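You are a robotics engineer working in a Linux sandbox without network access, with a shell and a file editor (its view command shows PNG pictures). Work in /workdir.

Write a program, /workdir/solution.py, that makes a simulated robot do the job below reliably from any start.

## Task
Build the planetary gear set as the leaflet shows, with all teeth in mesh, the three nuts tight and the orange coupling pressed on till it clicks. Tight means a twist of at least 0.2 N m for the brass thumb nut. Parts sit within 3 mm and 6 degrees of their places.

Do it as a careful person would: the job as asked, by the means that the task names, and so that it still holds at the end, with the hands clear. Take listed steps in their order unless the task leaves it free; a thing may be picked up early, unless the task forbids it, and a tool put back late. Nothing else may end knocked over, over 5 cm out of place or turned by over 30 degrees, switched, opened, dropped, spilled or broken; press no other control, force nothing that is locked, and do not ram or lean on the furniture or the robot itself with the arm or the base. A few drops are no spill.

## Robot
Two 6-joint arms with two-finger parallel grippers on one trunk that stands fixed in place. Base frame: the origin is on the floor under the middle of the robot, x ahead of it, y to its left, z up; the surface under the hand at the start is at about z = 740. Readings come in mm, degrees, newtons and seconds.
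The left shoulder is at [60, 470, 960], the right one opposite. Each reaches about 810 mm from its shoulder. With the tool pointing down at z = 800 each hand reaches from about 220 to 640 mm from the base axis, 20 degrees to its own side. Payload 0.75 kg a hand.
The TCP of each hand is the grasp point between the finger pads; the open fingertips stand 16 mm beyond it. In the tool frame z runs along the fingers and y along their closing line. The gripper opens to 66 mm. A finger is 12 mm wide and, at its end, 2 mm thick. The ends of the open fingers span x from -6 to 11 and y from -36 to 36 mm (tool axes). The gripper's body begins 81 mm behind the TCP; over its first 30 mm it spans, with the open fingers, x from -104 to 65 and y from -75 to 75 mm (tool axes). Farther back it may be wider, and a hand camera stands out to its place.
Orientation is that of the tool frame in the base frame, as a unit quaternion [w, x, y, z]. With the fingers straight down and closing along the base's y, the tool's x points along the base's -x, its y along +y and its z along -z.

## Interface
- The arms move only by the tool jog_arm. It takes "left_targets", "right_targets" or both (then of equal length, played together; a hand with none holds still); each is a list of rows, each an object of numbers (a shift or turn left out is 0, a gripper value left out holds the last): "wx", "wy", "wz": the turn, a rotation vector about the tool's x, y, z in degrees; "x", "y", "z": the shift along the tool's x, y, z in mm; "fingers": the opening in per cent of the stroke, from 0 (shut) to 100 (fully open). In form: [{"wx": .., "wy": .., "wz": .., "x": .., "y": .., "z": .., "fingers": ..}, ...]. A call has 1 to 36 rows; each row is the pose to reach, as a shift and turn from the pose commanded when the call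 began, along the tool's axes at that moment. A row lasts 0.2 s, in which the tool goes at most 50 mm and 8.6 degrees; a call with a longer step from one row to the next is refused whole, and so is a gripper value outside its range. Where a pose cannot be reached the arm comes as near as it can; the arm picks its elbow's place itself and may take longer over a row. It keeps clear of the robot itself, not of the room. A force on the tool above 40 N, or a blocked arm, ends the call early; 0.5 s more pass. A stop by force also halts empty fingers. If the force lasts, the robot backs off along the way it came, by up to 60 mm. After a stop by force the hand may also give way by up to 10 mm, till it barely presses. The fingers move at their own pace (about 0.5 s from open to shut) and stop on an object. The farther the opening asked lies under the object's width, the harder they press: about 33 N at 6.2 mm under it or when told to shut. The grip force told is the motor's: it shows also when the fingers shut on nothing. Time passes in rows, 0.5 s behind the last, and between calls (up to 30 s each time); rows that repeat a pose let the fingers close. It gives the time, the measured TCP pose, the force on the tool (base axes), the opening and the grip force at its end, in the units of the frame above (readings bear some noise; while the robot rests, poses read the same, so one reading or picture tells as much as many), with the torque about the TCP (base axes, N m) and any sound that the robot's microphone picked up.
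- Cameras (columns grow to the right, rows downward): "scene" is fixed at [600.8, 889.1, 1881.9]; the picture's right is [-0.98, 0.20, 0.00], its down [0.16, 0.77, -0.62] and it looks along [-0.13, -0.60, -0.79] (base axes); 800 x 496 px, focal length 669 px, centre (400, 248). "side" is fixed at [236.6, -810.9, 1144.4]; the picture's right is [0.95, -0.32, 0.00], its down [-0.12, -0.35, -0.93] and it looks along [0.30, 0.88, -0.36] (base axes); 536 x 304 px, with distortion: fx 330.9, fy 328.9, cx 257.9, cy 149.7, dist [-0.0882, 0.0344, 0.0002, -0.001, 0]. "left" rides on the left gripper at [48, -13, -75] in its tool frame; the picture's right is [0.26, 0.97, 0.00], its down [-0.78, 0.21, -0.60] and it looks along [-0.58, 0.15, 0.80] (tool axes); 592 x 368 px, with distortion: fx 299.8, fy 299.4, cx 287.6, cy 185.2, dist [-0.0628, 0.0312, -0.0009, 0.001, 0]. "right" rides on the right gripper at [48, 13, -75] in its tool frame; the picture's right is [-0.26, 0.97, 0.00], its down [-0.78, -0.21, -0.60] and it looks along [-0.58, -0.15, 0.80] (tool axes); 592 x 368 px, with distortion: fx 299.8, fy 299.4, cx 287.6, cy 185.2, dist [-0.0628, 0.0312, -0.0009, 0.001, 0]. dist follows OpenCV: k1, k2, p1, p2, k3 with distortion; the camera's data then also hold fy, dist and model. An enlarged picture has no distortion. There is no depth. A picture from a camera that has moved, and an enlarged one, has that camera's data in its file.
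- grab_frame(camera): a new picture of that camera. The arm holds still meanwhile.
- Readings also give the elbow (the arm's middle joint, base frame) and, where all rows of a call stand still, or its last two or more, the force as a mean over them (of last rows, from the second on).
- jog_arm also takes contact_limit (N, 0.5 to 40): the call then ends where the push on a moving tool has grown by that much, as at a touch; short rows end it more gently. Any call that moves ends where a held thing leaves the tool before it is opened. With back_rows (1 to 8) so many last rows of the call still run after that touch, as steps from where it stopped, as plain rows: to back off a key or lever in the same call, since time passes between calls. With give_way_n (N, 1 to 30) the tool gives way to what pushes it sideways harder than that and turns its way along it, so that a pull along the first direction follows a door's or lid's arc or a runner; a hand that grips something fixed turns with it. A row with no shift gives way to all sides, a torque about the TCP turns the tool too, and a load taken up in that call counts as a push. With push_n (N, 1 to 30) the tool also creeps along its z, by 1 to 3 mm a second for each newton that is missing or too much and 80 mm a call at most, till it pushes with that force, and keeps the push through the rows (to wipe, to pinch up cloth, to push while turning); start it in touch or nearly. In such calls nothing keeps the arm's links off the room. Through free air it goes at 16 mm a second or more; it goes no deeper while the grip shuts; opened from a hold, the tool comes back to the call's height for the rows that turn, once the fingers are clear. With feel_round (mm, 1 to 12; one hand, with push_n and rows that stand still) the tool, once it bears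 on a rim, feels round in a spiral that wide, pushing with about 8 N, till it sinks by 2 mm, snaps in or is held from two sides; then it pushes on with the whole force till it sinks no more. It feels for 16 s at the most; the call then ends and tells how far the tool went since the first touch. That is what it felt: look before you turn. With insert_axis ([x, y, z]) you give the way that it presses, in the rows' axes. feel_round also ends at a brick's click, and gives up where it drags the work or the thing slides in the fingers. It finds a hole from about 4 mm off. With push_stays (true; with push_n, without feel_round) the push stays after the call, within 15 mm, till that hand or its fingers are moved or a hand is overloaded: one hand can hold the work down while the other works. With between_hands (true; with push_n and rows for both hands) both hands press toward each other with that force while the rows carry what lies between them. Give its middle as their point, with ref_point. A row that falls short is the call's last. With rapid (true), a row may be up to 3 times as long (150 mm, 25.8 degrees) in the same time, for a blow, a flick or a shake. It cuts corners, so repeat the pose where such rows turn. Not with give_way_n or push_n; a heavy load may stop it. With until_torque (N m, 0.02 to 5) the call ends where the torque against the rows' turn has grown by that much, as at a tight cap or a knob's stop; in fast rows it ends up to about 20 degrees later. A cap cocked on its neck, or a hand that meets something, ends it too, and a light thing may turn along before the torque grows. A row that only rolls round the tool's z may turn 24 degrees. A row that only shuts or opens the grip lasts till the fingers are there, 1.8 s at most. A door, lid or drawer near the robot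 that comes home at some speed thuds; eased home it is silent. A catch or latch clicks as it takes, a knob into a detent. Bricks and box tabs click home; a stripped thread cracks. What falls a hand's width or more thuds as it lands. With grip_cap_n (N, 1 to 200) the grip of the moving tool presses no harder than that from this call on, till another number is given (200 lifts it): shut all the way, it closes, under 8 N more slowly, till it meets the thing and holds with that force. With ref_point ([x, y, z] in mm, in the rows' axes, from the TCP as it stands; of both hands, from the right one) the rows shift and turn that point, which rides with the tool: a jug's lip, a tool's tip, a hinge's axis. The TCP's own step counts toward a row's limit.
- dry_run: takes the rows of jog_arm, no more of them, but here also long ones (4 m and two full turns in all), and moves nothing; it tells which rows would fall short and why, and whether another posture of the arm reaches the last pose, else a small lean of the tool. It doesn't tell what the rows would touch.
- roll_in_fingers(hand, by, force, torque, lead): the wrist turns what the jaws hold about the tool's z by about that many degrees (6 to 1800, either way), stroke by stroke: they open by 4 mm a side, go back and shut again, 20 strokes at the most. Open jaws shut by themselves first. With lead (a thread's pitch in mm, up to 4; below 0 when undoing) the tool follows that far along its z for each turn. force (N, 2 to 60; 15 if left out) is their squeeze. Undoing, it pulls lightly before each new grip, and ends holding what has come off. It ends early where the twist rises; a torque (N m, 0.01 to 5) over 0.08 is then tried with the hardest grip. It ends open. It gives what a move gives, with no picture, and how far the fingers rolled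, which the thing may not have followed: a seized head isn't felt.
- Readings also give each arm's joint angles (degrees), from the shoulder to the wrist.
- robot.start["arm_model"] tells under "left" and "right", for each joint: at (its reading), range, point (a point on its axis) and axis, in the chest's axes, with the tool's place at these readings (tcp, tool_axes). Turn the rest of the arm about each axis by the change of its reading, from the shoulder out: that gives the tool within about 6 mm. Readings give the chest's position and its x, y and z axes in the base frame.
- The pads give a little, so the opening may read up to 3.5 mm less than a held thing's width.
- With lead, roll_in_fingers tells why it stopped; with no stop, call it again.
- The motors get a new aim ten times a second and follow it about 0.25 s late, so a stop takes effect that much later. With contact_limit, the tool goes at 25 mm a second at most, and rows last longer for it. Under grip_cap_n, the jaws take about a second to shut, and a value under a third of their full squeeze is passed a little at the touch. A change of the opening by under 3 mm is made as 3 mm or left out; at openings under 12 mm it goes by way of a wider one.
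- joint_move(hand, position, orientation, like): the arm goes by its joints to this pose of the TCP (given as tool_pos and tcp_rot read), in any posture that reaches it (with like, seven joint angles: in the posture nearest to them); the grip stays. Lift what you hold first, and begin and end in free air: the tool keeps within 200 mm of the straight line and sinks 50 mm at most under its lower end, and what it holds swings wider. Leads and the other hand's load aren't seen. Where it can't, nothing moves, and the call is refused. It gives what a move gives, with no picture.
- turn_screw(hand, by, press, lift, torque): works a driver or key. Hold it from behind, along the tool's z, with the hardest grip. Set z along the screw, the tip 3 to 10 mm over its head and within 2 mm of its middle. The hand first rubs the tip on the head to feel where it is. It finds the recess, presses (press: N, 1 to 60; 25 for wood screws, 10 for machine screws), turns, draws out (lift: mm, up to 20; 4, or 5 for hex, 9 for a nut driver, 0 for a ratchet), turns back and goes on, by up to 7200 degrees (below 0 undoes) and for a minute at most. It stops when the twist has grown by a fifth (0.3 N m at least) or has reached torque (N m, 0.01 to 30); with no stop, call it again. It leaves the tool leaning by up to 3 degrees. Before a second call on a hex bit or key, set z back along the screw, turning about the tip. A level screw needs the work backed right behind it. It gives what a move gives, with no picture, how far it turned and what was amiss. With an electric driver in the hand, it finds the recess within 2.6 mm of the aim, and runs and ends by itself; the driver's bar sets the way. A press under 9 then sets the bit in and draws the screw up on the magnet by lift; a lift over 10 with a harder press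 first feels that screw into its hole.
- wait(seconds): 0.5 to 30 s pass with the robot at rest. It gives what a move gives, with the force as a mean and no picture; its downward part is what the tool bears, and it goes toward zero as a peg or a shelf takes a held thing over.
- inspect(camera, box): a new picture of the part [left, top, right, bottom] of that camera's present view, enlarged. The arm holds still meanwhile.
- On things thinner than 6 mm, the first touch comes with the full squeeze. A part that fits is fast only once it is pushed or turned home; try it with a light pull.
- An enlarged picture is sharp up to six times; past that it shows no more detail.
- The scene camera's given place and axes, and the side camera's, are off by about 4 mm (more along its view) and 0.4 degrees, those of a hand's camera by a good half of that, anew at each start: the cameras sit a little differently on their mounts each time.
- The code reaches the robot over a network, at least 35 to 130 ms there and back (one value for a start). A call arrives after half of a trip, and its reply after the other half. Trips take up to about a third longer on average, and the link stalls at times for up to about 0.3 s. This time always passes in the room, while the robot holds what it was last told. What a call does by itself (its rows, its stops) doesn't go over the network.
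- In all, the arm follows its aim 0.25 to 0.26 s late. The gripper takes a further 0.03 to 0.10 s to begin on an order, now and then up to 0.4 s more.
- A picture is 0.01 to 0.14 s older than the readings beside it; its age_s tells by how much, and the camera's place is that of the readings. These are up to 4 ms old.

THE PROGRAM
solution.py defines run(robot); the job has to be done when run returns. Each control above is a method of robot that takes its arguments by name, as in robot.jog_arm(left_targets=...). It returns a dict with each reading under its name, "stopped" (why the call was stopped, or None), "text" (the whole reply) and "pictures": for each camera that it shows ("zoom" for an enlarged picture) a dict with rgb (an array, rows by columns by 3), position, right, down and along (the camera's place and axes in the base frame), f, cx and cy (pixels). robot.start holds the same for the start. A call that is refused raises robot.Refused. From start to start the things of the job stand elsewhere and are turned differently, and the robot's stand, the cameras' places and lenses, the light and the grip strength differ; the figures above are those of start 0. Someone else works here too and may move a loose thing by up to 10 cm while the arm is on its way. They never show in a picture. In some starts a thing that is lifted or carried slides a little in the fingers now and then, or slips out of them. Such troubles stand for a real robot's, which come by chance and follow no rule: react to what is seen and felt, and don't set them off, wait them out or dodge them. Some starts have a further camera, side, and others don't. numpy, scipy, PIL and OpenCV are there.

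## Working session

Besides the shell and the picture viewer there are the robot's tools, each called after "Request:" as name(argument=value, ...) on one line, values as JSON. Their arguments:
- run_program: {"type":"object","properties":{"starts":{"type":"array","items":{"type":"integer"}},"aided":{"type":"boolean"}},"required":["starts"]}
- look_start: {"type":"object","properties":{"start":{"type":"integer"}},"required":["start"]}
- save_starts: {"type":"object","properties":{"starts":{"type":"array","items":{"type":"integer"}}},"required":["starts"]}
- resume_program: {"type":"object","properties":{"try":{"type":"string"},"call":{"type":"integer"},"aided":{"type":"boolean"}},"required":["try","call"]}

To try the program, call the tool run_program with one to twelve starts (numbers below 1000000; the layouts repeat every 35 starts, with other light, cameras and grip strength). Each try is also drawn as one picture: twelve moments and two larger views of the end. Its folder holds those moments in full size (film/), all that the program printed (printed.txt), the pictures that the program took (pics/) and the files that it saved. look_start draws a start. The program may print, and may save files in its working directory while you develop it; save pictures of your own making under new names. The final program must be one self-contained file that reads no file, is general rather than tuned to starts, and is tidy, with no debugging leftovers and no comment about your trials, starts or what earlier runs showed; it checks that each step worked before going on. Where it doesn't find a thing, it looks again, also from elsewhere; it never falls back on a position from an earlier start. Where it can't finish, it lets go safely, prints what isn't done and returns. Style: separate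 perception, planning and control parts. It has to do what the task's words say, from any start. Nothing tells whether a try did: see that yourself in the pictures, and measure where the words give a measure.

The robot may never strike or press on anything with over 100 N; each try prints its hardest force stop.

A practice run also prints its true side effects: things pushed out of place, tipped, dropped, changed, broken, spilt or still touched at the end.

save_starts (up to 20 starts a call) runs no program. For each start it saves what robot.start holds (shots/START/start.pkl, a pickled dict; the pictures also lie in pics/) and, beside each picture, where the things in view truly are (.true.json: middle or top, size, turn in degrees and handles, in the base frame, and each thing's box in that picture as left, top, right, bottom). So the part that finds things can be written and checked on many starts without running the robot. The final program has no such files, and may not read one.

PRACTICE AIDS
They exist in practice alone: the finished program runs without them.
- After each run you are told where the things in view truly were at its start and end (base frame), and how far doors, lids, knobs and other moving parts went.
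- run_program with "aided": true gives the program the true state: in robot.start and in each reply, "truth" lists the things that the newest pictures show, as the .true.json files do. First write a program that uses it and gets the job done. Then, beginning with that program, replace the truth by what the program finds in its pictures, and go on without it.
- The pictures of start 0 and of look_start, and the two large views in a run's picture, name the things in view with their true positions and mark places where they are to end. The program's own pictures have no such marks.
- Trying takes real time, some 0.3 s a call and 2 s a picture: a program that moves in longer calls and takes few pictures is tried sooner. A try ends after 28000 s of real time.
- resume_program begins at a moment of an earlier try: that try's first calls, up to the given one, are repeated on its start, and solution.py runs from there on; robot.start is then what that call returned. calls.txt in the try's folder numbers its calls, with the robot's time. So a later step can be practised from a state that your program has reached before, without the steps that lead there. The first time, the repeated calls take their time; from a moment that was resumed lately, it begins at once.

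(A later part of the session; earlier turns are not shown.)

```bash
cd /workdir; wc -l src/*.py; ls dev st runs | head -100; cat src/b_kinematics.py src/c_shape.py
```

```text
   124 src/a_geometry.py
    98 src/b_kinematics.py
   156 src/c_shape.py
   167 src/d_parts.py
   203 src/e_fit.py
    42 src/f_calib.py
   151 src/g_find.py
   164 src/h_bench.py
   332 src/i_plan.py
   120 src/j_arm.py
   332 src/k_hand.py
   202 src/l_job.py
  2091 total
dev:
b.py
base0.py
build.sh
cal.py
core.py
ed.py
fc.py
fitcore.py
h_collect.py
h_common.py
h_main.py
h_opt.py
h_phys.py
h_state.py
hous.py
hous_fit.pkl
hous_fit2.pkl
kin0.py
lib.py
lib_old.py
lint.py
meas.pkl
meas.py
mk.sh
montage.py
off.py
p1.py
plan_view.py
plansim.py
plot.py
r1.py
r10.py
r2.py
r3.py
r4.py
r5.py
r6.py
r6a.py
r7.py
r8.py
r8a.py
r9.py
replay.py
s1.py
sheet.py
show.py
stats.py
stitch.py
t.py
t1.py
t2.py
t3.py
t4.py
t5.py
t6.py
tile.py
tools.py

runs:
003_start1
004_start1
005_start1
006_start1
007_start0
008_start0
008_start3
009_start0
010_start0
010_start16
010_start26
011_start1
012_start0
013_start0
014_start0
015_start0
016_start0
017_start0
018_start0
019_start0
020_start0
021_start0
022_start0
023_start0
023_start1
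024_start0
025_start0
026_start0
027_start0
028_start0
029_start0
030_start1
030_start2
030_start3
030_start4
030_start5
030_start6
031_start0
032_start0
033_start0


# ======================================================================== the arms' geometry

TABLE = 740.0
DOWN = np.diag([-1.0, 1.0, -1.0])                  # the tool with its fingers straight down
POINTING = np.array([[0, 0, 1.0], [0, 1, 0], [-1, 0, 0]])
SHOULDERS = {'left': np.array([60.0, 470.0, 960.0]), 'right': np.array([60.0, -470.0, 960.0])}
UPPER_ARM, FOREARM, HAND = np.array([59.55, 0.0, 300.0]), 300.0, 199.73
JOINT_LOW, JOINT_HIGH = np.array([-150, -90, 19, -120, 15, -165]), np.array([150, 67, 150, 120, 122, 165])
MOUNTS = {'left': twist_pose([47.79, -12.69, -74.18, -31.146, -23.974, 72.444]),      # the cameras, in the tool's frame
          'right': twist_pose([47.63, 12.66, -75.35, -25.665, -33.362, 100.802])}
STROKE, TIP = 66.0, 16.0                           # the gripper's opening; the fingertips beyond the TCP


def chain(side, joints):
    """The tool's pose at these joint angles, and a point on each joint's axis with its direction."""
    shoulder, waist = SHOULDERS[side], about_z(joints[0])
    upper = waist @ about_y(joints[1])
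    elbow = shoulder + upper @ UPPER_ARM
    fore = upper @ about_y(joints[2] - 90) @ about_x(joints[3])
    wrist = elbow + fore[:, 0] * FOREARM
    hand = fore @ about_y(joints[4]) @ about_x(joints[5])
    points = np.array([shoulder, shoulder, elbow, elbow, wrist, wrist])
    axes = np.array([UP, waist[:, 1], waist[:, 1], fore[:, 0], fore[:, 1], hand[:, 0]])
    return pose(hand @ POINTING, wrist + hand[:, 0] * HAND), points, axes


def solve_joints(side, tool):
    """Joint angles for a pose of the tool; beyond the arm's reach, those of the stretched arm."""
    x, y, z = tool[:3, 3] - tool[:3, 2] * HAND - SHOULDERS[side]
    upper, bend = math.hypot(*UPPER_ARM), math.atan2(UPPER_ARM[0], UPPER_ARM[2])
    span = min(max(math.hypot(x, y, z), 20.0), upper + FOREARM - 1e-6)
    lift = math.acos((upper ** 2 + span ** 2 - FOREARM ** 2) / (2 * upper * span)) + math.atan2(z, math.hypot(x, y))
    inner = math.acos((upper ** 2 + FOREARM ** 2 - span ** 2) / (2 * upper * FOREARM))
    arm = np.degrees([math.atan2(y, x), math.pi / 2 - bend - lift, math.pi - inner + bend])
    m = (about_z(arm[0]) @ about_y(arm[1] + arm[2] - 90)).T @ tool[:3, :3] @ POINTING.T
    wrist = [math.atan2(m[1, 0], -m[2, 0]), math.acos(min(max(m[0, 0], -1), 1)), math.atan2(m[0, 1], m[0, 2])]
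    return np.r_[arm, np.degrees(wrist)]


def within_limits(joints):
    return bool(np.all(joints > JOINT_LOW) and np.all(joints < JOINT_HIGH))


def shoulder_load(side, joints, weight=0.0):
    """The torque, in N m, with which the arm and a weight in its hand bear on the shoulder."""
    tool, points, _ = chain(side, joints)
    return np.array([points[2], points[4], tool[:3, 3]] - points[0]) @ polar(1, joints[0]) @ [9.2, 12.5, weight] / 1000


def leaning(heading, lean=0.0):
    """The tool with its camera's side away from heading and its fingers leaning toward heading."""
    return about_z(heading) @ about_y(-lean) @ DOWN


def twists_at(frame, points, axes):
    """Twists, in this frame, of turning by one degree about each of the axes."""
    shifts = np.radians(np.cross(axes, frame[:3, 3] - points))
    return np.hstack([shifts @ frame[:3, :3], axes @ frame[:3, :3]]).T


def twists_from(frame, other):
    """The matrix that takes a small twist in the other frame to the same motion in this frame."""
    shifts = np.vstack([frame[:3, :3].T @ other[:3, :3], np.zeros((3, 3))])
    return np.hstack([shifts, twists_at(frame, other[:3, 3], other[:3, :3].T)])


class ArmModel:
    """Where an arm's tool and camera truly are: errors of its base, its joints' zeros and its camera's mount."""

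    SPREAD = np.array([5, 5, 2, 0.4, 0.4, 0.4, 1, 1, 1.5, 3, 3, 3, 2, 2, 2, 0.25, 0.25, 0.25])

    def __init__(self, side):
        self.side = side
        self.adopt(np.zeros(18))

    def adopt(self, errors):
        shoulder = pose(position=SHOULDERS[self.side])
        self.errors, self.zeros = errors, errors[6:12]
        self.base = shoulder @ twist_pose(errors[:6]) @ inverse(shoulder)
        self.mount = MOUNTS[self.side] @ twist_pose(errors[12:])

    def tool(self, joints):
        return self.base @ chain(self.side, joints + self.zeros)[0]

    def joints_for(self, tool):
        return solve_joints(self.side, inverse(self.base) @ tool) - self.zeros

    def reaches(self, tool):
        return within_limits(solve_joints(self.side, inverse(self.base) @ tool)) and within_limits(self.joints_for(tool))

    def sensitivity(self, joints, frame):
        """How each error moves the camera, as twists in the given frame."""
        tool, points, axes = chain(self.side, joints + self.zeros)
        return np.hstack([twists_from(frame, pose(position=SHOULDERS[self.side])),
                          twists_at(frame, apply(self.base, points), axes @ self.base[:3, :3].T),
                          twists_from(frame, self.base @ tool @ self.mount)])


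# ======================================================================== the shapes of the parts and the gripper

class Shape:
    """What a thing looks like: its sharp edges, its round posts and the upright solids that it is made of."""

    def __init__(self):
        self.points, self.tangents = np.zeros((0, 3)), np.zeros((0, 3))
        self.posts, self.solids, self.slabs = [], [], []

    def _add(self, points, tangents):
        self.points, self.tangents = np.vstack([self.points, points]), np.vstack([self.tangents, tangents])
        return self

    def arc(self, radius, z, centre=(0, 0), start=0.0, end=360.0, count=32):
        angles = np.radians(start + (end - start) * (np.arange(count) + 0.5) / count)
        out = np.stack([np.cos(angles), np.sin(angles), 0 * angles], 1)
        return self._add(out * radius + [centre[0], centre[1], z], np.cross(UP, out))

    def arcs(self, *profile, count=32):
        for radius, z in profile:
            self.arc(radius, z, count=count)
        return self

    def line(self, a, b, count=6):
        a, b = np.asarray(a, float), np.asarray(b, float)
        return self._add(a + (np.arange(count)[:, None] + 0.5) / count * (b - a), np.tile(unit(b - a), (count, 1)))

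    def post(self, radius, low, high, centre=(0, 0), count=6):
        self.posts.append((centre[0], centre[1], radius, low, high, count))
        return self

    def solid(self, radius, low, high, centre=(0, 0), bore=0.0):
        self.solids.append((centre[0], centre[1], bore, radius, low, high))
        return self

    def slab(self, x0, x1, y0, y1, high):
        corners = [(x0, y0, high), (x1, y0, high), (x1, y1, high), (x0, y1, high)]
        for a, b in zip(corners, corners[1:] + corners[:1]):
            self.line(a, b, count=10)
        self.slabs.append((x0, x1, y0, y1, high))
        return self

    def include(self, other, where):
        """Takes in another shape that stands upright at this pose."""
        self._add(apply(where, other.points), other.tangents @ where[:3, :3].T)
        for x, y, radius, low, high, count in other.posts:
            self.post(radius, low + where[2, 3], high + where[2, 3], apply(where, [x, y, low]), count)
        for x, y, bore, radius, low, high in other.solids:
            self.solid(radius, low + where[2, 3], high + where[2, 3], apply(where, [x, y, low]), bore)
        return self

    def crown(self):
        """Points all over the tops of the solids and slabs."""
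        discs = [polar(ring, angle, high) + [x, y, 0] for x, y, bore, radius, _, high in self.solids
                 for ring in np.linspace(radius, bore, math.ceil((radius - bore) / 7) + 1)
                 for angle in np.linspace(0, 360, int(ring * 1.5) + 2)[1:]]
        flats = [(x, y, high) for x0, x1, y0, y1, high in self.slabs
                 for x in np.linspace(x0, x1, int((x1 - x0) / 8)) for y in np.linspace(y0, y1, int((y1 - y0) / 8))]
        return np.array(discs + flats)

    def faces(self):
        """Points well within the tops of the solids and slabs."""
        discs = [polar((radius + bore) / 2, angle, high) + [x, y, 0] for x, y, bore, radius, _, high in self.solids
                 for angle in np.linspace(0, 360, int(radius + bore) + 4)[1:]]
        flats = [(x, y, high) for x0, x1, y0, y1, high in self.slabs for x in np.linspace(x0 + 5, x1 - 5, 12) for y in (y0 + 5, y1 - 5)]
        return np.array(discs + flats)

    def hulls(self):
        """The corners of each solid and slab."""
        return ([np.array([polar(radius, angle, z) + [x, y, 0] for angle in range(0, 360, 20) for z in (low, high)])
                 for x, y, _, radius, low, high in self.solids]
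                + [np.array(list(itertools.product((x0, x1), (y0, y1), (0, high))), float) for x0, x1, y0, y1, high in self.slabs])

    def edges_from(self, eye):
        """Edge points and their tangents, with the posts' outlines as seen from eye."""
        points, tangents = [self.points], [self.tangents]
        for x, y, radius, low, high, count in self.posts:
            distance = math.hypot(eye[0] - x, eye[1] - y)
            spread = math.degrees(math.acos(min(radius / max(distance, 1e-6), 1.0)))
            for side in (-1, 1):
                foot = polar(radius, bearing_of([eye[0] - x, eye[1] - y]) + side * spread) + [x, y, 0]
                points.append(foot + np.outer(low + (high - low) * (np.arange(count) + 0.5) / count, UP))
                tangents.append(np.tile(UP, (count, 1)))
        return np.vstack(points), np.vstack(tangents)

    def hides(self, points, eye, margin=-0.25):
        """Which of the points (in this shape's frame) lie behind one of its solids."""
        if not self.solids:
            return np.zeros(len(points), bool)
        x, y, bore, radius, low, high = np.array(self.solids).T[:, :, None]
        ray = eye - points
        rise = np.where(np.abs(ray[:, 2]) < 1e-6, 1e-6, ray[:, 2])
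        first, last = (low - margin - points[:, 2]) / rise, (high + margin - points[:, 2]) / rise
        first, last = np.maximum(np.minimum(first, last), 0), np.minimum(np.maximum(first, last), 1)
        px, py = points[:, 0] - x, points[:, 1] - y
        closest = np.clip(-(px * ray[:, 0] + py * ray[:, 1]) / (ray[:, 0] ** 2 + ray[:, 1] ** 2 + 1e-9), first, last)

        def off_axis(t):
            return np.hypot(px + t * ray[:, 0], py + t * ray[:, 1])

        farthest = np.maximum(off_axis(first), off_axis(last))
        return ((first < last) & (off_axis(closest) < radius + margin) & (farthest > bore - margin)).any(0)


class Block:
    """A convex piece of the gripper, given by sections (z, least x, most x, least y, most y)."""

    def __init__(self, *sections):
        self.corners = np.array([(x, y, z) for z, x0, x1, y0, y1 in sections for x in (x0, x1) for y in (y0, y1)], float)
        self.planes = np.unique(ConvexHull(self.corners).equations.round(5), axis=0)

    def meets(self, points, rays, margin):
        """Which of the segments from the points along the rays come within margin of the block."""
        gap = points @ self.planes[:, :3].T + self.planes[:, 3] - margin
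        rate = np.broadcast_to(rays @ self.planes[:, :3].T, gap.shape)
        crossing = -gap / np.where(np.abs(rate) < 1e-9, 1e-9, rate)
        return np.where(rate <= -1e-9, crossing, 0).max(1, initial=0) < np.where(rate > -1e-9, crossing, 1).min(1, initial=1)


class Gripper:
    """The gripper at one opening, in the tool's frame."""

    FINGER = Block((TIP, -2, 8, 0, 2), (-39, -22, 20, 7, 25), (-54, -27, 29, 7, 27), (-81, -22, 24, 7, 27))
    BODY = (Block((-76, -26, 28, -77, 77), (-105, -33, 35, -77, 77)),                 # the fingers' rail
            Block((-81, -108, 35, -28, 28), (-200, -108, 35, -28, 28)),               # the motor and its bracket
            Block((-64, 35, 68, -28, 28), (-90, 35, 68, -28, 28)))                    # the camera
    PINCH = np.array([3.0, 0.0, TIP - 3])            # the middle of the fingertips' hold
    UNDERSIDE = np.array([(3, y, TIP) for y in (-25, 25)] + [(x, y, -76) for x in (-26, 28) for y in (-77, 0, 77)]
                         + [(x, y, z) for x, z in ((68, -64), (-108, -81), (-65, -81)) for y in (-28, 28)], float)

    def __init__(self, opening):
        self.opening = opening

    def fingers_meet(self, points, rays, margin):
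        out = np.array([0, self.opening / 2, 0])
        return (self.FINGER.meets(points - out, rays, margin)
                | self.FINGER.meets(points * [1, -1, 1] - out, rays * [1, -1, 1], margin))

    def hides(self, points, eye):
        return self.fingers_meet(points, eye - points, 0.8)

    def clearance(self, tool, points):
        """How far, in a few grades, the gripper stays from things that reach from the table up to these points."""
        points, down = apply(inverse(tool), points), -300 * tool[2, :3]
        headroom = apply(tool, self.UNDERSIDE[2:])[:, 2].min() - TABLE
        for margin in (7.0, 4.0, 2.0, 0.7):
            met = [block.meets(points, down, 1.5 * margin + 3) for block in self.BODY]
            points = points[np.any(met, axis=0) | self.fingers_meet(points, down, margin)]
            if not len(points) and headroom > 1.5 * margin + 3:
                return margin
        return 0.0
```

```bash
cd /workdir; cat src/i_plan.py
```

```text
# ======================================================================== planning

Grasp = collections.namedtuple('Grasp', 'cost heading lean side')
Plan = collections.namedtuple('Plan', 'cost action arm thing grasp goal blockers ground', defaults=((), None))
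LEANS = (0, 6, 12, 18, 24, 30, 36, 43, 50)
MOST_LOAD = 11.3                                    # N m; the shoulder lifts little more than this
TIGHTNESS = {7.0: 0.0, 4.0: 0.3, 2.0: 1.2, 0.7: 4.0, 0.0: math.inf}
WALLS = {HOUSING: 51.0, RING: 49.9}                 # what is too wide for the gripper is taken by its wall
EXTRA_MOVE = 3.0                                    # the cost of carrying a part once more


def cheapest(plans):
    return min((plan for plan in plans if plan and plan.cost < math.inf), key=lambda plan: plan.cost, default=None)


def reach_of(side, point):
    return np.linalg.norm((point - SHOULDERS[side])[..., :2], axis=-1)


def viewpoint(model, point, distance, lean=0.0, swing=0.0, roll=0.0, bank=0.0):
    """A pose of the tool, as near to the wish as the arm allows, from which its camera sees a point over the fingertips."""
    heading = bearing_of(point - SHOULDERS[model.side])
    for farther, more, share in itertools.product((0, 40, 80, 140), range(0, 48 - int(lean), 4), (1.0, 0.7, 0.4)):
        rotation = about_z(heading + swing * share) @ about_x(bank * share) @ about_y(-lean - more) @ DOWN @ about_z(roll * share)
        eye = point - rotation @ unit([-0.36, 0, 0.93]) * (distance + farther)
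        tool = pose(rotation, eye - rotation @ MOUNTS[model.side][:3, 3])
        if model.reaches(tool) and model.joints_for(tool)[2] > 26 and tool[2, 3] > TABLE + 115 and tool[0, 3] < 590:
            return tool
    return None


def survey_views(model, distance):
    """Poses from which an arm's camera looks down on its share of the table."""
    sign = np.sign(SHOULDERS[model.side][1])
    aims = [SHOULDERS[model.side] * [1, 1, 0] + polar(radius, sign * angle, TABLE)
            for radius in range(300, 800, 70) for angle in range(-70, 21, 10)]
    views = [viewpoint(model, aim, distance, -12, swing) for aim in aims if aim[0] > 250 for swing in (-35, 0, 35)]
    return [view for view in views if view is not None]


def grasp_pose(kind, placed, heading, lean, side=0):
    """The tool's pose that holds a part at this pose; side tells which side of a wide part's wall is held."""
    rotation, slant = leaning(heading, lean), math.radians(lean)
    spot = polar(side * WALLS.get(kind, 0), heading + 90, kind.grip[1] + 3 * math.cos(slant) + 5 * math.sin(slant))
    pinch = Gripper.PINCH * [kind is not NUT, 1, 1]           # a nut is held on the wrist's axis
    tilt = aligning(UP, placed[:3, 2])
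    return pose(tilt @ rotation, placed[:3, 3] + tilt @ (spot - rotation @ pinch))


def strain(model, tool, rise, weight):
    """How awkward it is for an arm to take a weight up and down by rise over this pose."""
    poses = tool, shifted(tool, UP * rise)
    if not all(model.reaches(each) for each in poses):
        return math.inf
    joints = np.array([model.joints_for(each) for each in poses])
    load = max(shoulder_load(model.side, each, weight) for each in joints)
    if load > MOST_LOAD:
        return math.inf
    return ((max(0.0, load - MOST_LOAD + 0.9) / 0.5) ** 2 + (max(0.0, 40 - joints[:, 2].min()) / 11) ** 2
            + (joints[0, 5] / 70) ** 2 + max(0.0, 30 - joints[:, 4].min()) / 10)


def grasp_cost(model, kind, placed, grasp, rise, spare, obstacles, weight):
    tool = grasp_pose(kind, placed, *grasp[1:])
    cost = strain(model, tool, rise, weight)
    if cost < math.inf:
        cost += TIGHTNESS[Gripper(min(kind.grip[0] + spare, STROKE)).clearance(tool, obstacles)]
    return cost


def obstacles_round(bench, thing, placed, turning=False):
    """What the gripper must miss when it holds a thing at this pose, with the ears of a thing held by its wall."""
    points = np.vstack([bench.obstacles(thing), bench.table.clutter])
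    points = points[np.linalg.norm(points[:, :2] - placed[:2, 3], axis=1) < 200]
    if thing.kind in WALLS and not turning:
        crown = thing.kind.shape.crown
        points = np.vstack([points, apply(placed, crown[np.linalg.norm(crown[:, :2], axis=1) > 57])])
    return points


def grasps(model, thing, lean, obstacles, weight):
    """The ways to take a thing with this lean, best first."""
    ahead, wide = bearing_of(thing.position - SHOULDERS[model.side]), thing.kind in WALLS
    ways = [Grasp(0.0, ahead + angle, lean, side) for angle in np.arange(-105, 106, 7.5 if wide else 15)
            for side in ((1, -1) if wide else (0,))]
    ways = [way._replace(cost=lean / 8 + grasp_cost(model, thing.kind, thing.pose, way, 35, 12, obstacles, weight)) for way in ways]
    return sorted(way for way in ways if way.cost < math.inf)


def plan_move(arms, bench, thing, goals, mounting, leans=LEANS):
    """The best way for one of the arms to take a thing and set it at one of the goals; None if there is none."""
    kind, best = thing.kind, Plan(math.inf, 'mount' if mounting else 'carry', None, thing, None, None)
    rise = kind.catches[0] + 5 if mounting else 25
    here = obstacles_round(bench, thing, thing.pose)
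    there = [obstacles_round(bench, thing, goal, not mounting) for goal in goals]
    for lean, arm in itertools.product(leans, arms):
        if lean / 8 >= best.cost or max(reach_of(arm.side, thing.position), min(reach_of(arm.side, goal[:3, 3]) for goal in goals)) > 810:
            continue
        takes = grasps(arm.model, thing, lean, here, kind.weight)
        for goal, obstacles in zip(goals, there) if takes else ():
            ahead = bearing_of(goal[:3, 3] - SHOULDERS[arm.side])
            if kind.period and mounting:
                options = [(take, ahead + wrap(take.heading + yaw_of(goal) - yaw_of(thing.pose) - ahead, kind.period) + extra)
                           for take in takes for extra in (0, -kind.period, kind.period)]
            else:
                options = [(takes[0], ahead + angle) for angle in range(-105, 106, 15)]
            for take, heading in options:
                if take.cost < best.cost and abs(heading - ahead) < 110:
                    cost = take.cost + grasp_cost(arm.model, kind, goal, take._replace(heading=heading), rise, 6, obstacles, kind.weight)
                    if cost < best.cost:
                        placed = upright(goal[:3, 3], yaw_of(thing.pose) + heading - take.heading)
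                        best = best._replace(cost=cost, arm=arm, grasp=take, goal=placed)
    return cheapest([best])


def plan_mounting(arms, bench, thing):
    """The best way to take a part straight to its place."""
    return plan_move(arms, bench, thing, bench.slots(thing.kind), True, (0,) if thing.kind is NUT else LEANS)


def price_of(blockers):
    return sum(EXTRA_MOVE * max(1.0, blocker.kind.weight / 2) for blocker in blockers)


def with_blockers(plan, movable, *later):
    """The plan with those of the movable parts that are in its way or in that of the later plans."""
    moves, kind = [plan, *later], plan.thing.kind
    tools = [grasp_pose(kind, move.thing.pose, *move.grasp[1:]) for move in moves]
    tools += [move.goal @ inverse(move.thing.pose) @ tool for move, tool in zip(moves, tools)]
    gripper, landing = Gripper(min(kind.grip[0] + 12, STROKE)), apply(plan.goal, kind.shape.crown)
    blockers = [other for other in movable if min(gripper.clearance(tool, other.crown) for tool in tools) < 2
                or plan.action == 'carry' and gaps_to(landing, other.crown).min() < 10]
    ground = np.vstack([landing] + [apply(tool, Gripper.UNDERSIDE * 0.6) for tool in tools])
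    return plan._replace(cost=plan.cost + price_of(blockers), blockers=blockers, ground=ground)


def free_spots(bench, thing, costs_of, count, keep_off=()):
    """A few places on the table, well apart, with room for this thing and the fingers; the cheapest first."""
    radius = 0.8 * thing.kind.radius if thing.kind.period else thing.kind.radius
    spots = TableMap.CELLS[::2, ::2][bench.table.room[::2, ::2] > 0.6 * radius + 24]
    middles = [other.position for other in bench.things if other is not thing]
    taken = np.vstack([bench.obstacles(thing), bench.table.clutter, middles, *keep_off])
    gaps = cKDTree(taken[:, :2]).query(spots[:, :2])[0] - thing.kind.radius
    costs = np.where(gaps > 10, costs_of(spots) + (np.maximum(0, 45 - gaps) / 18) ** 2, math.inf)
    chosen = []
    while len(chosen) < count and len(spots) and costs.min() < math.inf:
        chosen.append(spots[costs.argmin()])
        costs[np.linalg.norm(spots - chosen[-1], axis=1) < 30] = math.inf
    return chosen


def stretch(side, kind, points):
    """A rough cost of handling a kind of part at these points."""
    reach = reach_of(side, points)
    return (np.maximum(0, reach - 570 + 18 * kind.weight) / 35) ** 2 + (np.maximum(0, 300 - reach) / 35) ** 2


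def plan_relay(arms, builder, bench, thing, movable=()):
    """The best way to bring a part to a spot from which the builder mounts it well; the movable parts may have to make way."""
    others = [other for other in bench.things if other is not thing and other not in movable]
    cleared, plans = bench.imagine(others + [thing]), []
    for arm in [arm for arm in arms if reach_of(arm.side, thing.position) < 810]:
        def costs_of(spots):
            least = min(reach_of(arm.side, thing.position) - 120, 640)
            crowding = sum(price_of([other]) * (np.linalg.norm(spots - other.position, axis=1) < other.kind.radius + thing.kind.radius + 15)
                           for other in movable)
            return (stretch(builder.side, thing.kind, spots) + stretch(arm.side, thing.kind, spots) + crowding
                    + (np.maximum(0, least - reach_of(arm.side, spots)) / 60) ** 2)

        for spot in free_spots(cleared, thing, costs_of, 4):
            first = plan_move([arm], cleared, thing, [upright(spot)], False)
            moved = first and Thing(thing.kind, first.goal)
            if second := first and plan_mounting([builder], bench.imagine(others + [moved]), moved):
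                plans.append(with_blockers(first._replace(cost=first.cost + second.cost + EXTRA_MOVE), movable, second))
    return cheapest(plans)


def handover_cost(bench, points, radius):
    """The cost of taking up, with a thing of this radius, the one place at which both arms can lift the ring gear."""
    if bench.mounted(RING):
        return 0.0
    line = np.linspace([290, 0, TABLE], [420, 0, TABLE], 27)
    place = line[np.argmax(bench.table.room_at(line) > 60)]
    return np.clip((radius + RING.radius + 20 - np.linalg.norm((points - place)[..., :2], axis=-1)) / 10, 0, 2 * EXTRA_MOVE)


def plan_clearing(arms, builder, bench, thing, ground):
    """The best way to carry a part off some ground."""
    plans = []
    for arm in [arm for arm in arms if reach_of(arm.side, thing.position) < 810]:
        def costs_of(spots):
            return (stretch(arm.side, thing.kind, spots) + np.minimum(stretch(builder.side, thing.kind, spots), EXTRA_MOVE)
                    + handover_cost(bench, spots, thing.kind.radius) + np.linalg.norm(spots - thing.position, axis=1) / 400)

        for spot in free_spots(bench, thing, costs_of, 3, [ground]):
            if plan := plan_move([arm], bench, thing, [upright(spot)], False):
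                plans.append(plan._replace(cost=plan.cost + costs_of(spot[None])[0]))
    return cheapest(plans)


def housing_cost(side, placed):
    """How badly the housing stands for the arm that is to build in it."""
    farthest = reach_of(side, apply(placed, [[*stud, 0] for stud in STUDS])).max()
    return math.inf if farthest > 582 else (max(0.0, farthest - 545) / 14) ** 2


def plan_drag(arm, bench, thing, cost_at, extra_cost):
    """The best way to draw a thing over the table toward an arm, with the parts that must make way first."""
    inward = bearing_of(SHOULDERS[arm.side] - thing.position)
    rim = thing.crown[ConvexHull(thing.crown[:, :2]).vertices]
    others = [(other, other.crown, gaps_to(rim, other.crown).min()) for other in bench.things if other is not thing
              and (not other.mounted or other is bench.housing) and other.gap_to(thing.position) < 420]
    around = obstacles_round(bench, thing, thing.pose)
    takes = [take for lean in LEANS for take in grasps(arm.model, thing, lean, around, 0.0)]
    plans = []
    for angle in range(-36, 37, 6) if takes else ():
        skews = [abs(wrap(take.heading + 90 * take.side - inward - angle)) * abs(take.side) for take in takes]
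        cost, skew, take = min((take.cost + (skew / extra_cost) ** 2, skew, take) for take, skew in zip(takes, skews))
        for distance in range(20, 250, 10):
            shift = polar(distance, inward + angle)
            goal = shifted(thing.pose, shift)
            overhang = max(0.0, 45 - bench.table.room_at(apply(goal, 0.7 * thing.kind.bounds)).min()) / 15
            total = cost + cost_at(goal) + distance / 60 + (angle / 25) ** 2 + overhang ** 2
            if total == math.inf or overhang >= 3 or total > min((plan.cost for plan in plans), default=math.inf):
                continue
            margin, blockers = 9 + skew * thing.kind.radius / 400, []
            for other, crown, gap in others:
                passing, final = gaps_to(np.vstack([rim, rim + shift]), crown).min(), gaps_to(rim + shift, crown).min()
                if passing < min(margin, gap - 0.5) or other.kind in LEAFLET and final < min(margin + 8, gap):
                    blockers.append(other)
            if all(other.kind in LEAFLET for other in blockers):
                ground = np.vstack([thing.crown[::3] + shift * share for share in np.linspace(0, 1, 5)])
                plans.append(Plan(total + price_of(blockers), 'drag', arm, thing, take, goal, blockers, ground))
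    return cheapest(plans)


def plan_housing(arm, bench):
    """What it takes to make this arm the builder: a drag of the housing, which may be none, and its cost."""
    def cost_at(placed):
        return housing_cost(arm.side, placed) + handover_cost(bench, placed[:3, 3], 65)

    housing = bench.housing
    stay = Plan(cost_at(housing.pose), None, arm, housing, None, housing.pose)
    return cheapest([stay, plan_drag(arm, bench, housing, lambda goal: 2 + cost_at(goal), 22)])


def choose_builder(arms, bench):
    def cost(arm):
        plan = plan_housing(arm, bench)
        fetching = sum(min(stretch(arm.side, thing.kind, thing.position), EXTRA_MOVE) for thing in bench.loose())
        return fetching + (plan.cost if plan else 100 + reach_of(arm.side, bench.housing.position))

    return min(arms, key=cost)


def plan_slide(arms, builder, bench, thing):
    """The best way to draw a part that is too far to be lifted well toward one of the arms."""
    def cost_at(arm, goal):
        return stretch(arm.side, thing.kind, goal[:3, 3]) + 15 * (arm is not builder)

    if min(stretch(arm.side, thing.kind, thing.position) for arm in arms) < 5:
        return None
    return cheapest(plan_drag(arm, bench, thing, functools.partial(cost_at, arm), 60) for arm in arms)


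def plan_part(arms, builder, bench, things):
    """The next step toward mounting one of these like parts; each way round is weighed only if the simpler ones are awkward."""
    plan = cheapest(plan_mounting(arms, bench, thing) for thing in things)
    things = [plan.thing] if plan else things
    if not plan and things[0].kind is RING and (slide := plan_slide(arms, builder, bench, things[0])):
        return slide
    if not plan or plan.cost > EXTRA_MOVE + 2:
        plan = cheapest([plan] + [plan_relay(arms, builder, bench, thing) for thing in things])
    for thing in things if not plan or plan.cost > 3 * EXTRA_MOVE else ():
        movable = [other for other in bench.loose() if other is not thing]
        straight = plan_mounting(arms, bench.imagine([other for other in bench.things if other not in movable]), thing)
        plan = cheapest([plan, straight and with_blockers(straight, movable), plan_relay(arms, builder, bench, thing, movable)])
    return plan or cheapest(plan_slide(arms, builder, bench, thing) for thing in things)


def within_reach(model, tool, weight=0.0):
    """The pose itself, or one as much nearer to the shoulder as the arm needs."""
    inward = unit((SHOULDERS[model.side] - tool[:3, 3]) * [1, 1, 0])
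    for _ in range(60):
        joints = model.joints_for(tool)
        if joints[2] > 22 and shoulder_load(model.side, joints, weight) < MOST_LOAD + 0.2:
            break
        tool = shifted(tool, 3 * inward)
    return tool


def hover_pose(model, tool, rise, obstacles):
    """A pose at least rise over the tool's, at which the fingers can open all the way."""
    for extra in range(0, 120, 10):
        hover = within_reach(model, shifted(tool, UP * (rise + extra)))
        if Gripper(STROKE).clearance(hover, obstacles) >= 7:
            break
    return hover


def least_height(tool, load, obstacles):
    """How high the tool must be for the points of load, given in its frame, to pass over the obstacles."""
    points = apply(tool, load)
    under = np.linalg.norm(points[:, None, :2] - obstacles[:, :2], axis=2) < 48
    tops = np.where(under, obstacles[:, 2], TABLE).max(1, initial=TABLE + 10)
    return tool[2, 3] + np.max(tops + 18 - points[:, 2])


def route(model, start, goal, bench, held, hold):
    """A path from start to goal, over the things on the table and in front of what stands behind them."""
    load, weight = Gripper.UNDERSIDE, held.kind.weight if held else 0.0
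    if held:
        load = np.vstack([load, apply(hold, held.kind.bounds)])
    leave, arrive, clutter = start, goal, bench.table.clutter
    if len(clutter):
        width = 60 + (2 * held.kind.radius if held else 0)
        gaps, nearest = cKDTree(clutter[:, :2]).query(np.linspace(start[:2, 3], goal[:2, 3], 25))
        if gaps.min() < min(width + 30, gaps[0] - 5, gaps[-1] - 5):
            front = clutter[nearest, 0].min() - width
            leave, arrive = (shifted(end, [min(0.0, front - end[0, 3]), 0, 0]) for end in (start, goal))
    first, last = model.joints_for(leave), model.joints_for(arrive)
    count = math.ceil(max(np.max(np.abs(last - first) / [4, 4, 5, 5, 5, 6]), np.linalg.norm(arrive[:3, 3] - leave[:3, 3]) / 28)) + 1
    across = [pose(model.tool(first + (last - first) * share)[:3, :3], leave[:3, 3] + (arrive - leave)[:3, 3] * share)
              for share in 0.5 - 0.5 * np.cos(np.pi * np.arange(1, count + 1) / count)]
    level = between(start, leave) + across + between(arrive, goal)
    obstacles = bench.obstacles(held)[::3]
    floor = max(least_height(within_reach(model, tool, weight), load, obstacles) for tool in [start] + level)
    up, *level = (within_reach(model, shifted(tool, UP * max(0.0, floor - tool[2, 3])), weight) for tool in [start] + level)
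    near = between(goal, level[-1], 5.0)[0]
    return between(start, up, 22) + level + between(level[-1], near, 18) + between(near, goal, 2.0)
```

```bash
cd /workdir; cat src/j_arm.py; sed -n 1,200p src/k_hand.py
```

```text
# ======================================================================== control

class Arm:
    """One arm with its gripper and camera. It is told true poses, and makes up for the joints' sag and friction."""

    STIFFNESS = np.array([1.05, 4.0, 4.0, 1.0, 2.5, 0.5])        # of the joints, in N m a degree

    def __init__(self, robot, model):
        self.robot, self.model, self.side = robot, model, model.side
        start = robot.start['pictures'][self.side]
        self.lens = float(start['f']), np.array([start['cx'], start['cy']]), np.array(start['rgb'].shape[1::-1])
        self.extra_sag, self.extra_friction = np.zeros(6), np.zeros(6)
        self.note(robot.start)
        self.lose_track()

    def read_pose(self, reply):
        w, x, y, z = reply[self.side + '_tcp_rot']
        return pose(Rotation.from_quat([x, y, z, w]).as_matrix(), reply[self.side + '_tool_pos'])

    def note(self, reply):
        self.reply, self.joints = reply, solve_joints(self.side, self.read_pose(reply))
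        self.width, self.force = reply[self.side + '_gripper_width'], np.array(reply[self.side + '_wrist_force'])

    @property
    def tool(self):
        return self.model.tool(self.joints)

    def droop(self, joints):
        """How far each joint sags from its command, and how far friction makes it trail."""
        load = shoulder_load(self.side, joints)
        sag = np.array([0, 0.139 * load + 0.06, 0.35, 0, 0, 0]) + self.extra_sag
        friction = np.array([0.12, 0.315 + 0.062 * abs(load), 0.3, 0.1, 0.25, 0.15]) + self.extra_friction
        return sag, np.maximum(friction, 0.03)

    def lose_track(self, stopped=False):
        """Guesses the commanded pose after a call that changed it by itself."""
        sag = 0 if stopped else self.droop(self.joints)[0]
        self.command, self.aim, self.tracked = chain(self.side, self.joints - sag)[0], self.joints, False

    def anchor(self):
        """In free air: tells the commanded pose outright, so that it is known again."""
        if not self.tracked:
            x, y, z, w = Rotation.from_matrix(self.command[:3, :3]).as_quat()
            try:
                self.note(self.robot.joint_move(hand=self.side, position=self.command[:3, 3].tolist(),
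                                                orientation=[float(w), float(x), float(y), float(z)]))
                self.tracked = True
            except self.robot.Refused:
                pass

    def send(self, commands, opening=None, **options):
        """Plays commanded poses as rows; gives the reason if the call was stopped."""
        steps = []
        for command in commands:
            steps += between(steps[-1] if steps else self.command, command, 48, 8.3)
        for first in range(0, len(steps), 36):
            rows = [dict(zip(('x', 'y', 'z', 'wx', 'wy', 'wz'), pose_twist(inverse(self.command) @ step).tolist()))
                    for step in steps[first:first + 36]]
            if opening is not None:
                rows[0]['fingers'] = float(np.clip(100 * opening / STROKE, 0, 100))
            self.note(self.robot.jog_arm(**{self.side + '_targets': rows}, **options))
            self.command = steps[first:first + 36][-1]
            if self.reply['stopped']:
                self.lose_track(stopped=True)
                return self.reply['stopped']
        return None

    def lead_for(self, joints, force):
        """How far the joints' commands must lead for the fingertips to push with this force."""
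        tool, points, axes = chain(self.side, joints)
        return np.cross(axes, apply(tool, Gripper.PINCH) - points) @ force / 1000 / self.STIFFNESS

    def follow(self, path, free=True, forces=None, **options):
        """Takes the tool along true poses, a row each, pushing with the given forces if any.

        Moves in free air teach the arm its sag and friction.
        """
        sag, friction = self.droop(self.joints)
        last = self.joints
        way = np.clip((solve_joints(self.side, self.command) + sag - last) / friction, -1, 1)
        commands = []
        for tool, force in zip(path, itertools.repeat(np.zeros(3)) if forces is None else forces):
            goal = self.model.joints_for(tool)
            (sag, friction), lead = self.droop(goal), self.lead_for(goal, force)
            way, last = np.clip(way + (goal - last) / 0.04, -1, 1), goal
            commands.append(chain(self.side, goal - sag + lead + np.clip(way + lead / 0.07, -1, 1) * friction)[0])
        stopped = self.send(commands, **options)
        if free and forces is None and not stopped:
            miss = (self.joints - last) * (np.abs(way) > 0.99)
            scatter = np.clip(miss, -0.3, 0.3)
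            self.extra_sag = np.clip(self.extra_sag + 0.3 * scatter + 0.8 * (miss - scatter), -4, 4)
            self.extra_friction = np.clip(self.extra_friction - 0.08 * scatter * way, -0.4, 0.5)
        return stopped

    def glide(self, goal, step=12.0, **options):
        """Moves straight to a pose, slowing down toward its end."""
        start = self.tool
        near = between(goal, start, min(step, 4.0), 1.5)[0]
        return self.follow(between(start, near, step) + between(near, goal, 2.0, 0.8), **options)

    def grip(self, opening, **options):
        """Moves the fingers alone."""
        return self.send([self.command], opening, **options)

    def look(self, points=None, margin=0.1):
        """A picture from the hand's camera, enlarged round the given points."""
        focal, centre, size = self.lens
        low, high = np.zeros(2), size
        if points is not None:
            seen = apply(inverse(self.tool @ self.model.mount), points)
            pixels = np.clip(seen[:, :2] / np.maximum(seen[:, 2:], 1) * focal + centre, 0, size)
            low, high = pixels.min(0), pixels.max(0)
        box = size * np.clip(np.max((high - low) / size) * (1 + 2 * margin), 1 / 6, 1)
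        corner = np.clip((low + high - box) / 2, 0, size - box)
        reply = self.robot.inspect(camera=self.side, box=[int(v) for v in np.r_[corner, corner + box]])
        picture = Picture(reply['pictures']['zoom'], self.model, self.width)
        self.joints = picture.joints
        return picture


class Mishap(Exception):
    """A step did not go as planned."""


class Hand(Arm):
    """What an arm does with the things on the bench: look at them, take them, carry them and set them down."""

    def __init__(self, robot, model, bench):
        super().__init__(robot, model)
        self.bench, self.partner, self.parked = bench, None, False
        self.held, self.hold, self.origin, self.idle_sag = None, None, None, self.extra_sag

    def stopped(self, reason):
        """Passes on why a call was stopped, unless the part has left the fingers."""
        if self.held and self.width < self.held.kind.grip[0] - 5.5:
            thing, self.held, self.extra_sag = self.held, None, self.idle_sag
            self.bench.lose(thing, (self.tool @ self.hold)[:3, 3])
            raise Mishap(f'the {thing.kind.name} slipped out of the fingers')
        return reason

    def rise(self, height, step=8.0, **options):
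        goal = within_reach(self.model, shifted(self.tool, UP * height), self.held.kind.weight if self.held else 0.0)
        return self.stopped(self.follow(between(self.tool, goal, step), free=False, **options))

    def ease(self):
        """Takes the push off whatever the hand bears on."""
        self.follow([self.tool] * 2, free=False)

    def go(self, goal, opening=None):
        for _ in range(3):
            self.anchor()
            if not self.stopped(self.follow(route(self.model, self.tool, goal, self.bench, self.held, self.hold), opening=opening)):
                return
            self.rise(20)
        raise Mishap(f'the {self.side} arm was stopped on its way')

    def park(self):
        if not self.parked:
            heading = -10 * np.sign(SHOULDERS[self.side][1])
            self.go(pose(leaning(heading), SHOULDERS[self.side] + polar(270, heading, 20)), STROKE)
            self.parked = True

    def travel(self, goal, opening=None):
        self.partner.park()
        self.parked = False
        self.go(goal, opening)

    def view(self, point, distance, *manner):
        """Brings the camera to look at a point; tells whether the arm can."""
        tool = viewpoint(self.model, point, distance, *manner)
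        if tool is not None:
            self.travel(tool, STROKE)
        return tool is not None

    def scan(self):
        """Takes a wide picture, and a closer one of each patch in it that no known thing accounts for."""
        bench, wide, tried = self.bench, self.look(), []

        def worth_a_look(patch):
            return (likely_kinds(patch, bench.missing()) and not bench.table.was_dismissed(patch)
                    and all(np.linalg.norm(patch.spot - old.spot) > 6 or patch.area < 0.7 * old.area for old in tried))

        while patch := next(filter(worth_a_look, strange_patches(wide, bench.things)), None):
            tried.append(patch)
            close = self.look(ball(patch.spot, patch.radius + 22), 0.0)
            if thing := identify(bench, wide, close, patch, likely_kinds(patch, bench.missing())):
                bench.add(thing)
            else:
                bench.table.dismissed.append(patch)
        bench.table.note(wide, bench.things)

    def hover(self, thing, grasp):
        """Goes over a thing with open fingers; gives a picture of it."""
        rise = max(45.0, 25 + min(thing.kind.height, 71) - thing.kind.grip[1])
        obstacles = np.vstack([self.bench.obstacles(), self.bench.table.clutter])
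        self.travel(hover_pose(self.model, grasp_pose(thing.kind, thing.pose, *grasp[1:]), rise, obstacles), STROKE)
        return self.look(np.vstack([thing.bounds, ball(thing.position, 30)]), 0.15)

    def close_on(self, thing, grasp):
        """Comes down round a thing from over it and grips it."""
        kind, tool = thing.kind, grasp_pose(thing.kind, thing.pose, *grasp[1:])
        opening = min(STROKE, kind.grip[0] + 12)
        over = shifted(tool, UP * max(13 + min(kind.height, 71) - kind.grip[1], self.tool[2, 3] - tool[2, 3] - 25))
        stopped = self.follow(between(self.tool, within_reach(self.model, over), 8), opening=opening) or self.glide(tool, 8)
        if not stopped and 1.6 < np.linalg.norm((self.tool - tool)[:3, 3]) < 5:
            self.follow([tool] * 2)
        if not stopped and np.linalg.norm((self.tool - tool)[:3, 3]) < 4:
            self.hold, self.origin, self.idle_sag = inverse(self.tool) @ thing.pose, thing.pose, self.extra_sag
            self.grip(0)
            if abs(self.width - kind.grip[0] + 0.7) < 3.5:
                if not grasp.side:
                    self.hold[1, 3] -= apply(self.hold, [0, 0, kind.grip[1]])[1]
                return
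            self.grip(opening)
        self.rise(45)
        raise Mishap(f'the fingers missed the {kind.name}')

    def find_again(self, thing, grasp):
        """Looks at a part from over it, and makes sure that it still stands where it did."""
        fit = self.bench.see_loose(self.hover(thing, grasp), thing)
        if fit.score < 0.5:
            self.bench.lose(thing, thing.position)
            raise Mishap(f'the {thing.kind.name} is not where it was')
        thing.pose = fit.pose

    def take(self, thing, grasp):
        self.find_again(thing, grasp)
        self.close_on(thing, grasp)
        self.held = thing
        self.stopped(self.glide(within_reach(self.model, shifted(self.tool, UP * 35), thing.kind.weight), 8))
        self.see_held()

    def see_held(self):
        """Measures how the part sits in the fingers."""
        self.held.pose = self.tool @ self.hold
        picture = self.look(self.held.bounds, 0.15)
        fit = self.bench.see_held(picture, self.held, self.hold)
        if fit.score > 0.35:
            self.hold = inverse(picture.tool) @ fit.pose
        self.held.pose = picture.tool @ self.hold

    def over(self, goal, height):
        """The tool's pose that holds the part at this height over its goal."""
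        return shifted(goal, UP * height) @ inverse(self.hold)

    def offset(self, goal):
        """The twist from the goal to the part in the fingers."""
        return pose_twist(inverse(goal) @ self.tool @ self.hold)

    def sink(self, goal, height, step=2.0):
        return self.stopped(self.follow(between(self.tool, self.over(goal, height), step, 1.0), free=False))

    def let_go(self, spare):
        """Opens the fingers a little and draws them off the part that they held."""
        thing, self.held, self.extra_sag = self.held, None, self.idle_sag
        thing.pose = self.tool @ self.hold
        self.ease()
        self.grip(thing.kind.grip[0] + spare)
        self.rise(min(thing.kind.height, 71) - thing.kind.grip[1] + 25, 5.0)
        self.anchor()

    def set_down(self, goal):
        thing = self.held
        self.travel(self.over(goal, 25))
        self.see_held()
        self.sink(goal, 6, 5.0)
        self.sink(goal, -3)
        self.let_go(10)
        thing.pose = pose(aligning(thing.pose[:3, 2], goal[:3, 2]) @ thing.pose[:3, :3], [*thing.position[:2], goal[2, 3]])

    def carry(self, move):
        self.take(move.thing, move.grasp)
        self.set_down(move.goal)

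    def pull(self, thing, shift):
        """Draws the thing in the fingers over the table, leaning into its friction bit by bit."""
        start, way, lead = self.tool, unit(shift), np.zeros(6)
        for _ in range(int(np.linalg.norm(shift) / 6) + 12):
            done = (self.tool - start)[:3, 3] @ way
            left = np.linalg.norm(shift) - done
            if left < 4 or self.width < thing.kind.grip[0] - 5:
                break
            aim = self.model.joints_for(shifted(start, way * (done + min(left, 14))))
            if self.send(between(self.command, chain(self.side, aim - self.droop(aim)[0] + lead)[0], 7, 2)):
                lead = np.zeros(6)
            else:
                lead = lead + 0.6 * (aim - self.joints)
        self.held = thing
        self.let_go(12)
        thing.pose = upright([*thing.position[:2], TABLE], yaw_of(thing.pose))


class Builder(Hand):
    """A hand that also puts parts into the housing."""

    def see_goal(self, goal):
        """The place for the held part, as a new picture shows it."""
        picture = self.look()
        self.held.pose = picture.tool @ self.hold
        self.bench.see_assembly(picture)
        return self.bench.slot_near(self.held.kind, goal)

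    def line_up(self, goal, height):
        """Brings the part straight over its place, no lower than this height; gives that place."""
        for round_ in range(4):
            goal = self.see_goal(goal)
            offset = self.offset(goal)
            if not self.held.kind.period:
                goal, offset[5] = goal @ pose(about_z(offset[5])), 0.0
            if np.linalg.norm(offset[:2]) < 0.8 + 0.15 * round_ and np.abs(offset[3:]).max() < 0.7:
                break
            self.stopped(self.follow(between(self.tool, self.over(goal, np.clip(offset[2] - 1, height - 1.5, height + 2)), 1.5, 0.7)))
        return goal

    def work_in(self, goal, width, force):
        """Presses the part lightly on what it caught on, and circles till it finds its way."""
        height = self.offset(goal)[2]
        path = [goal @ upright(polar(width * min(1, step / 3, (16 - step) / 3), 45 * step, height)) for step in range(17)]
```

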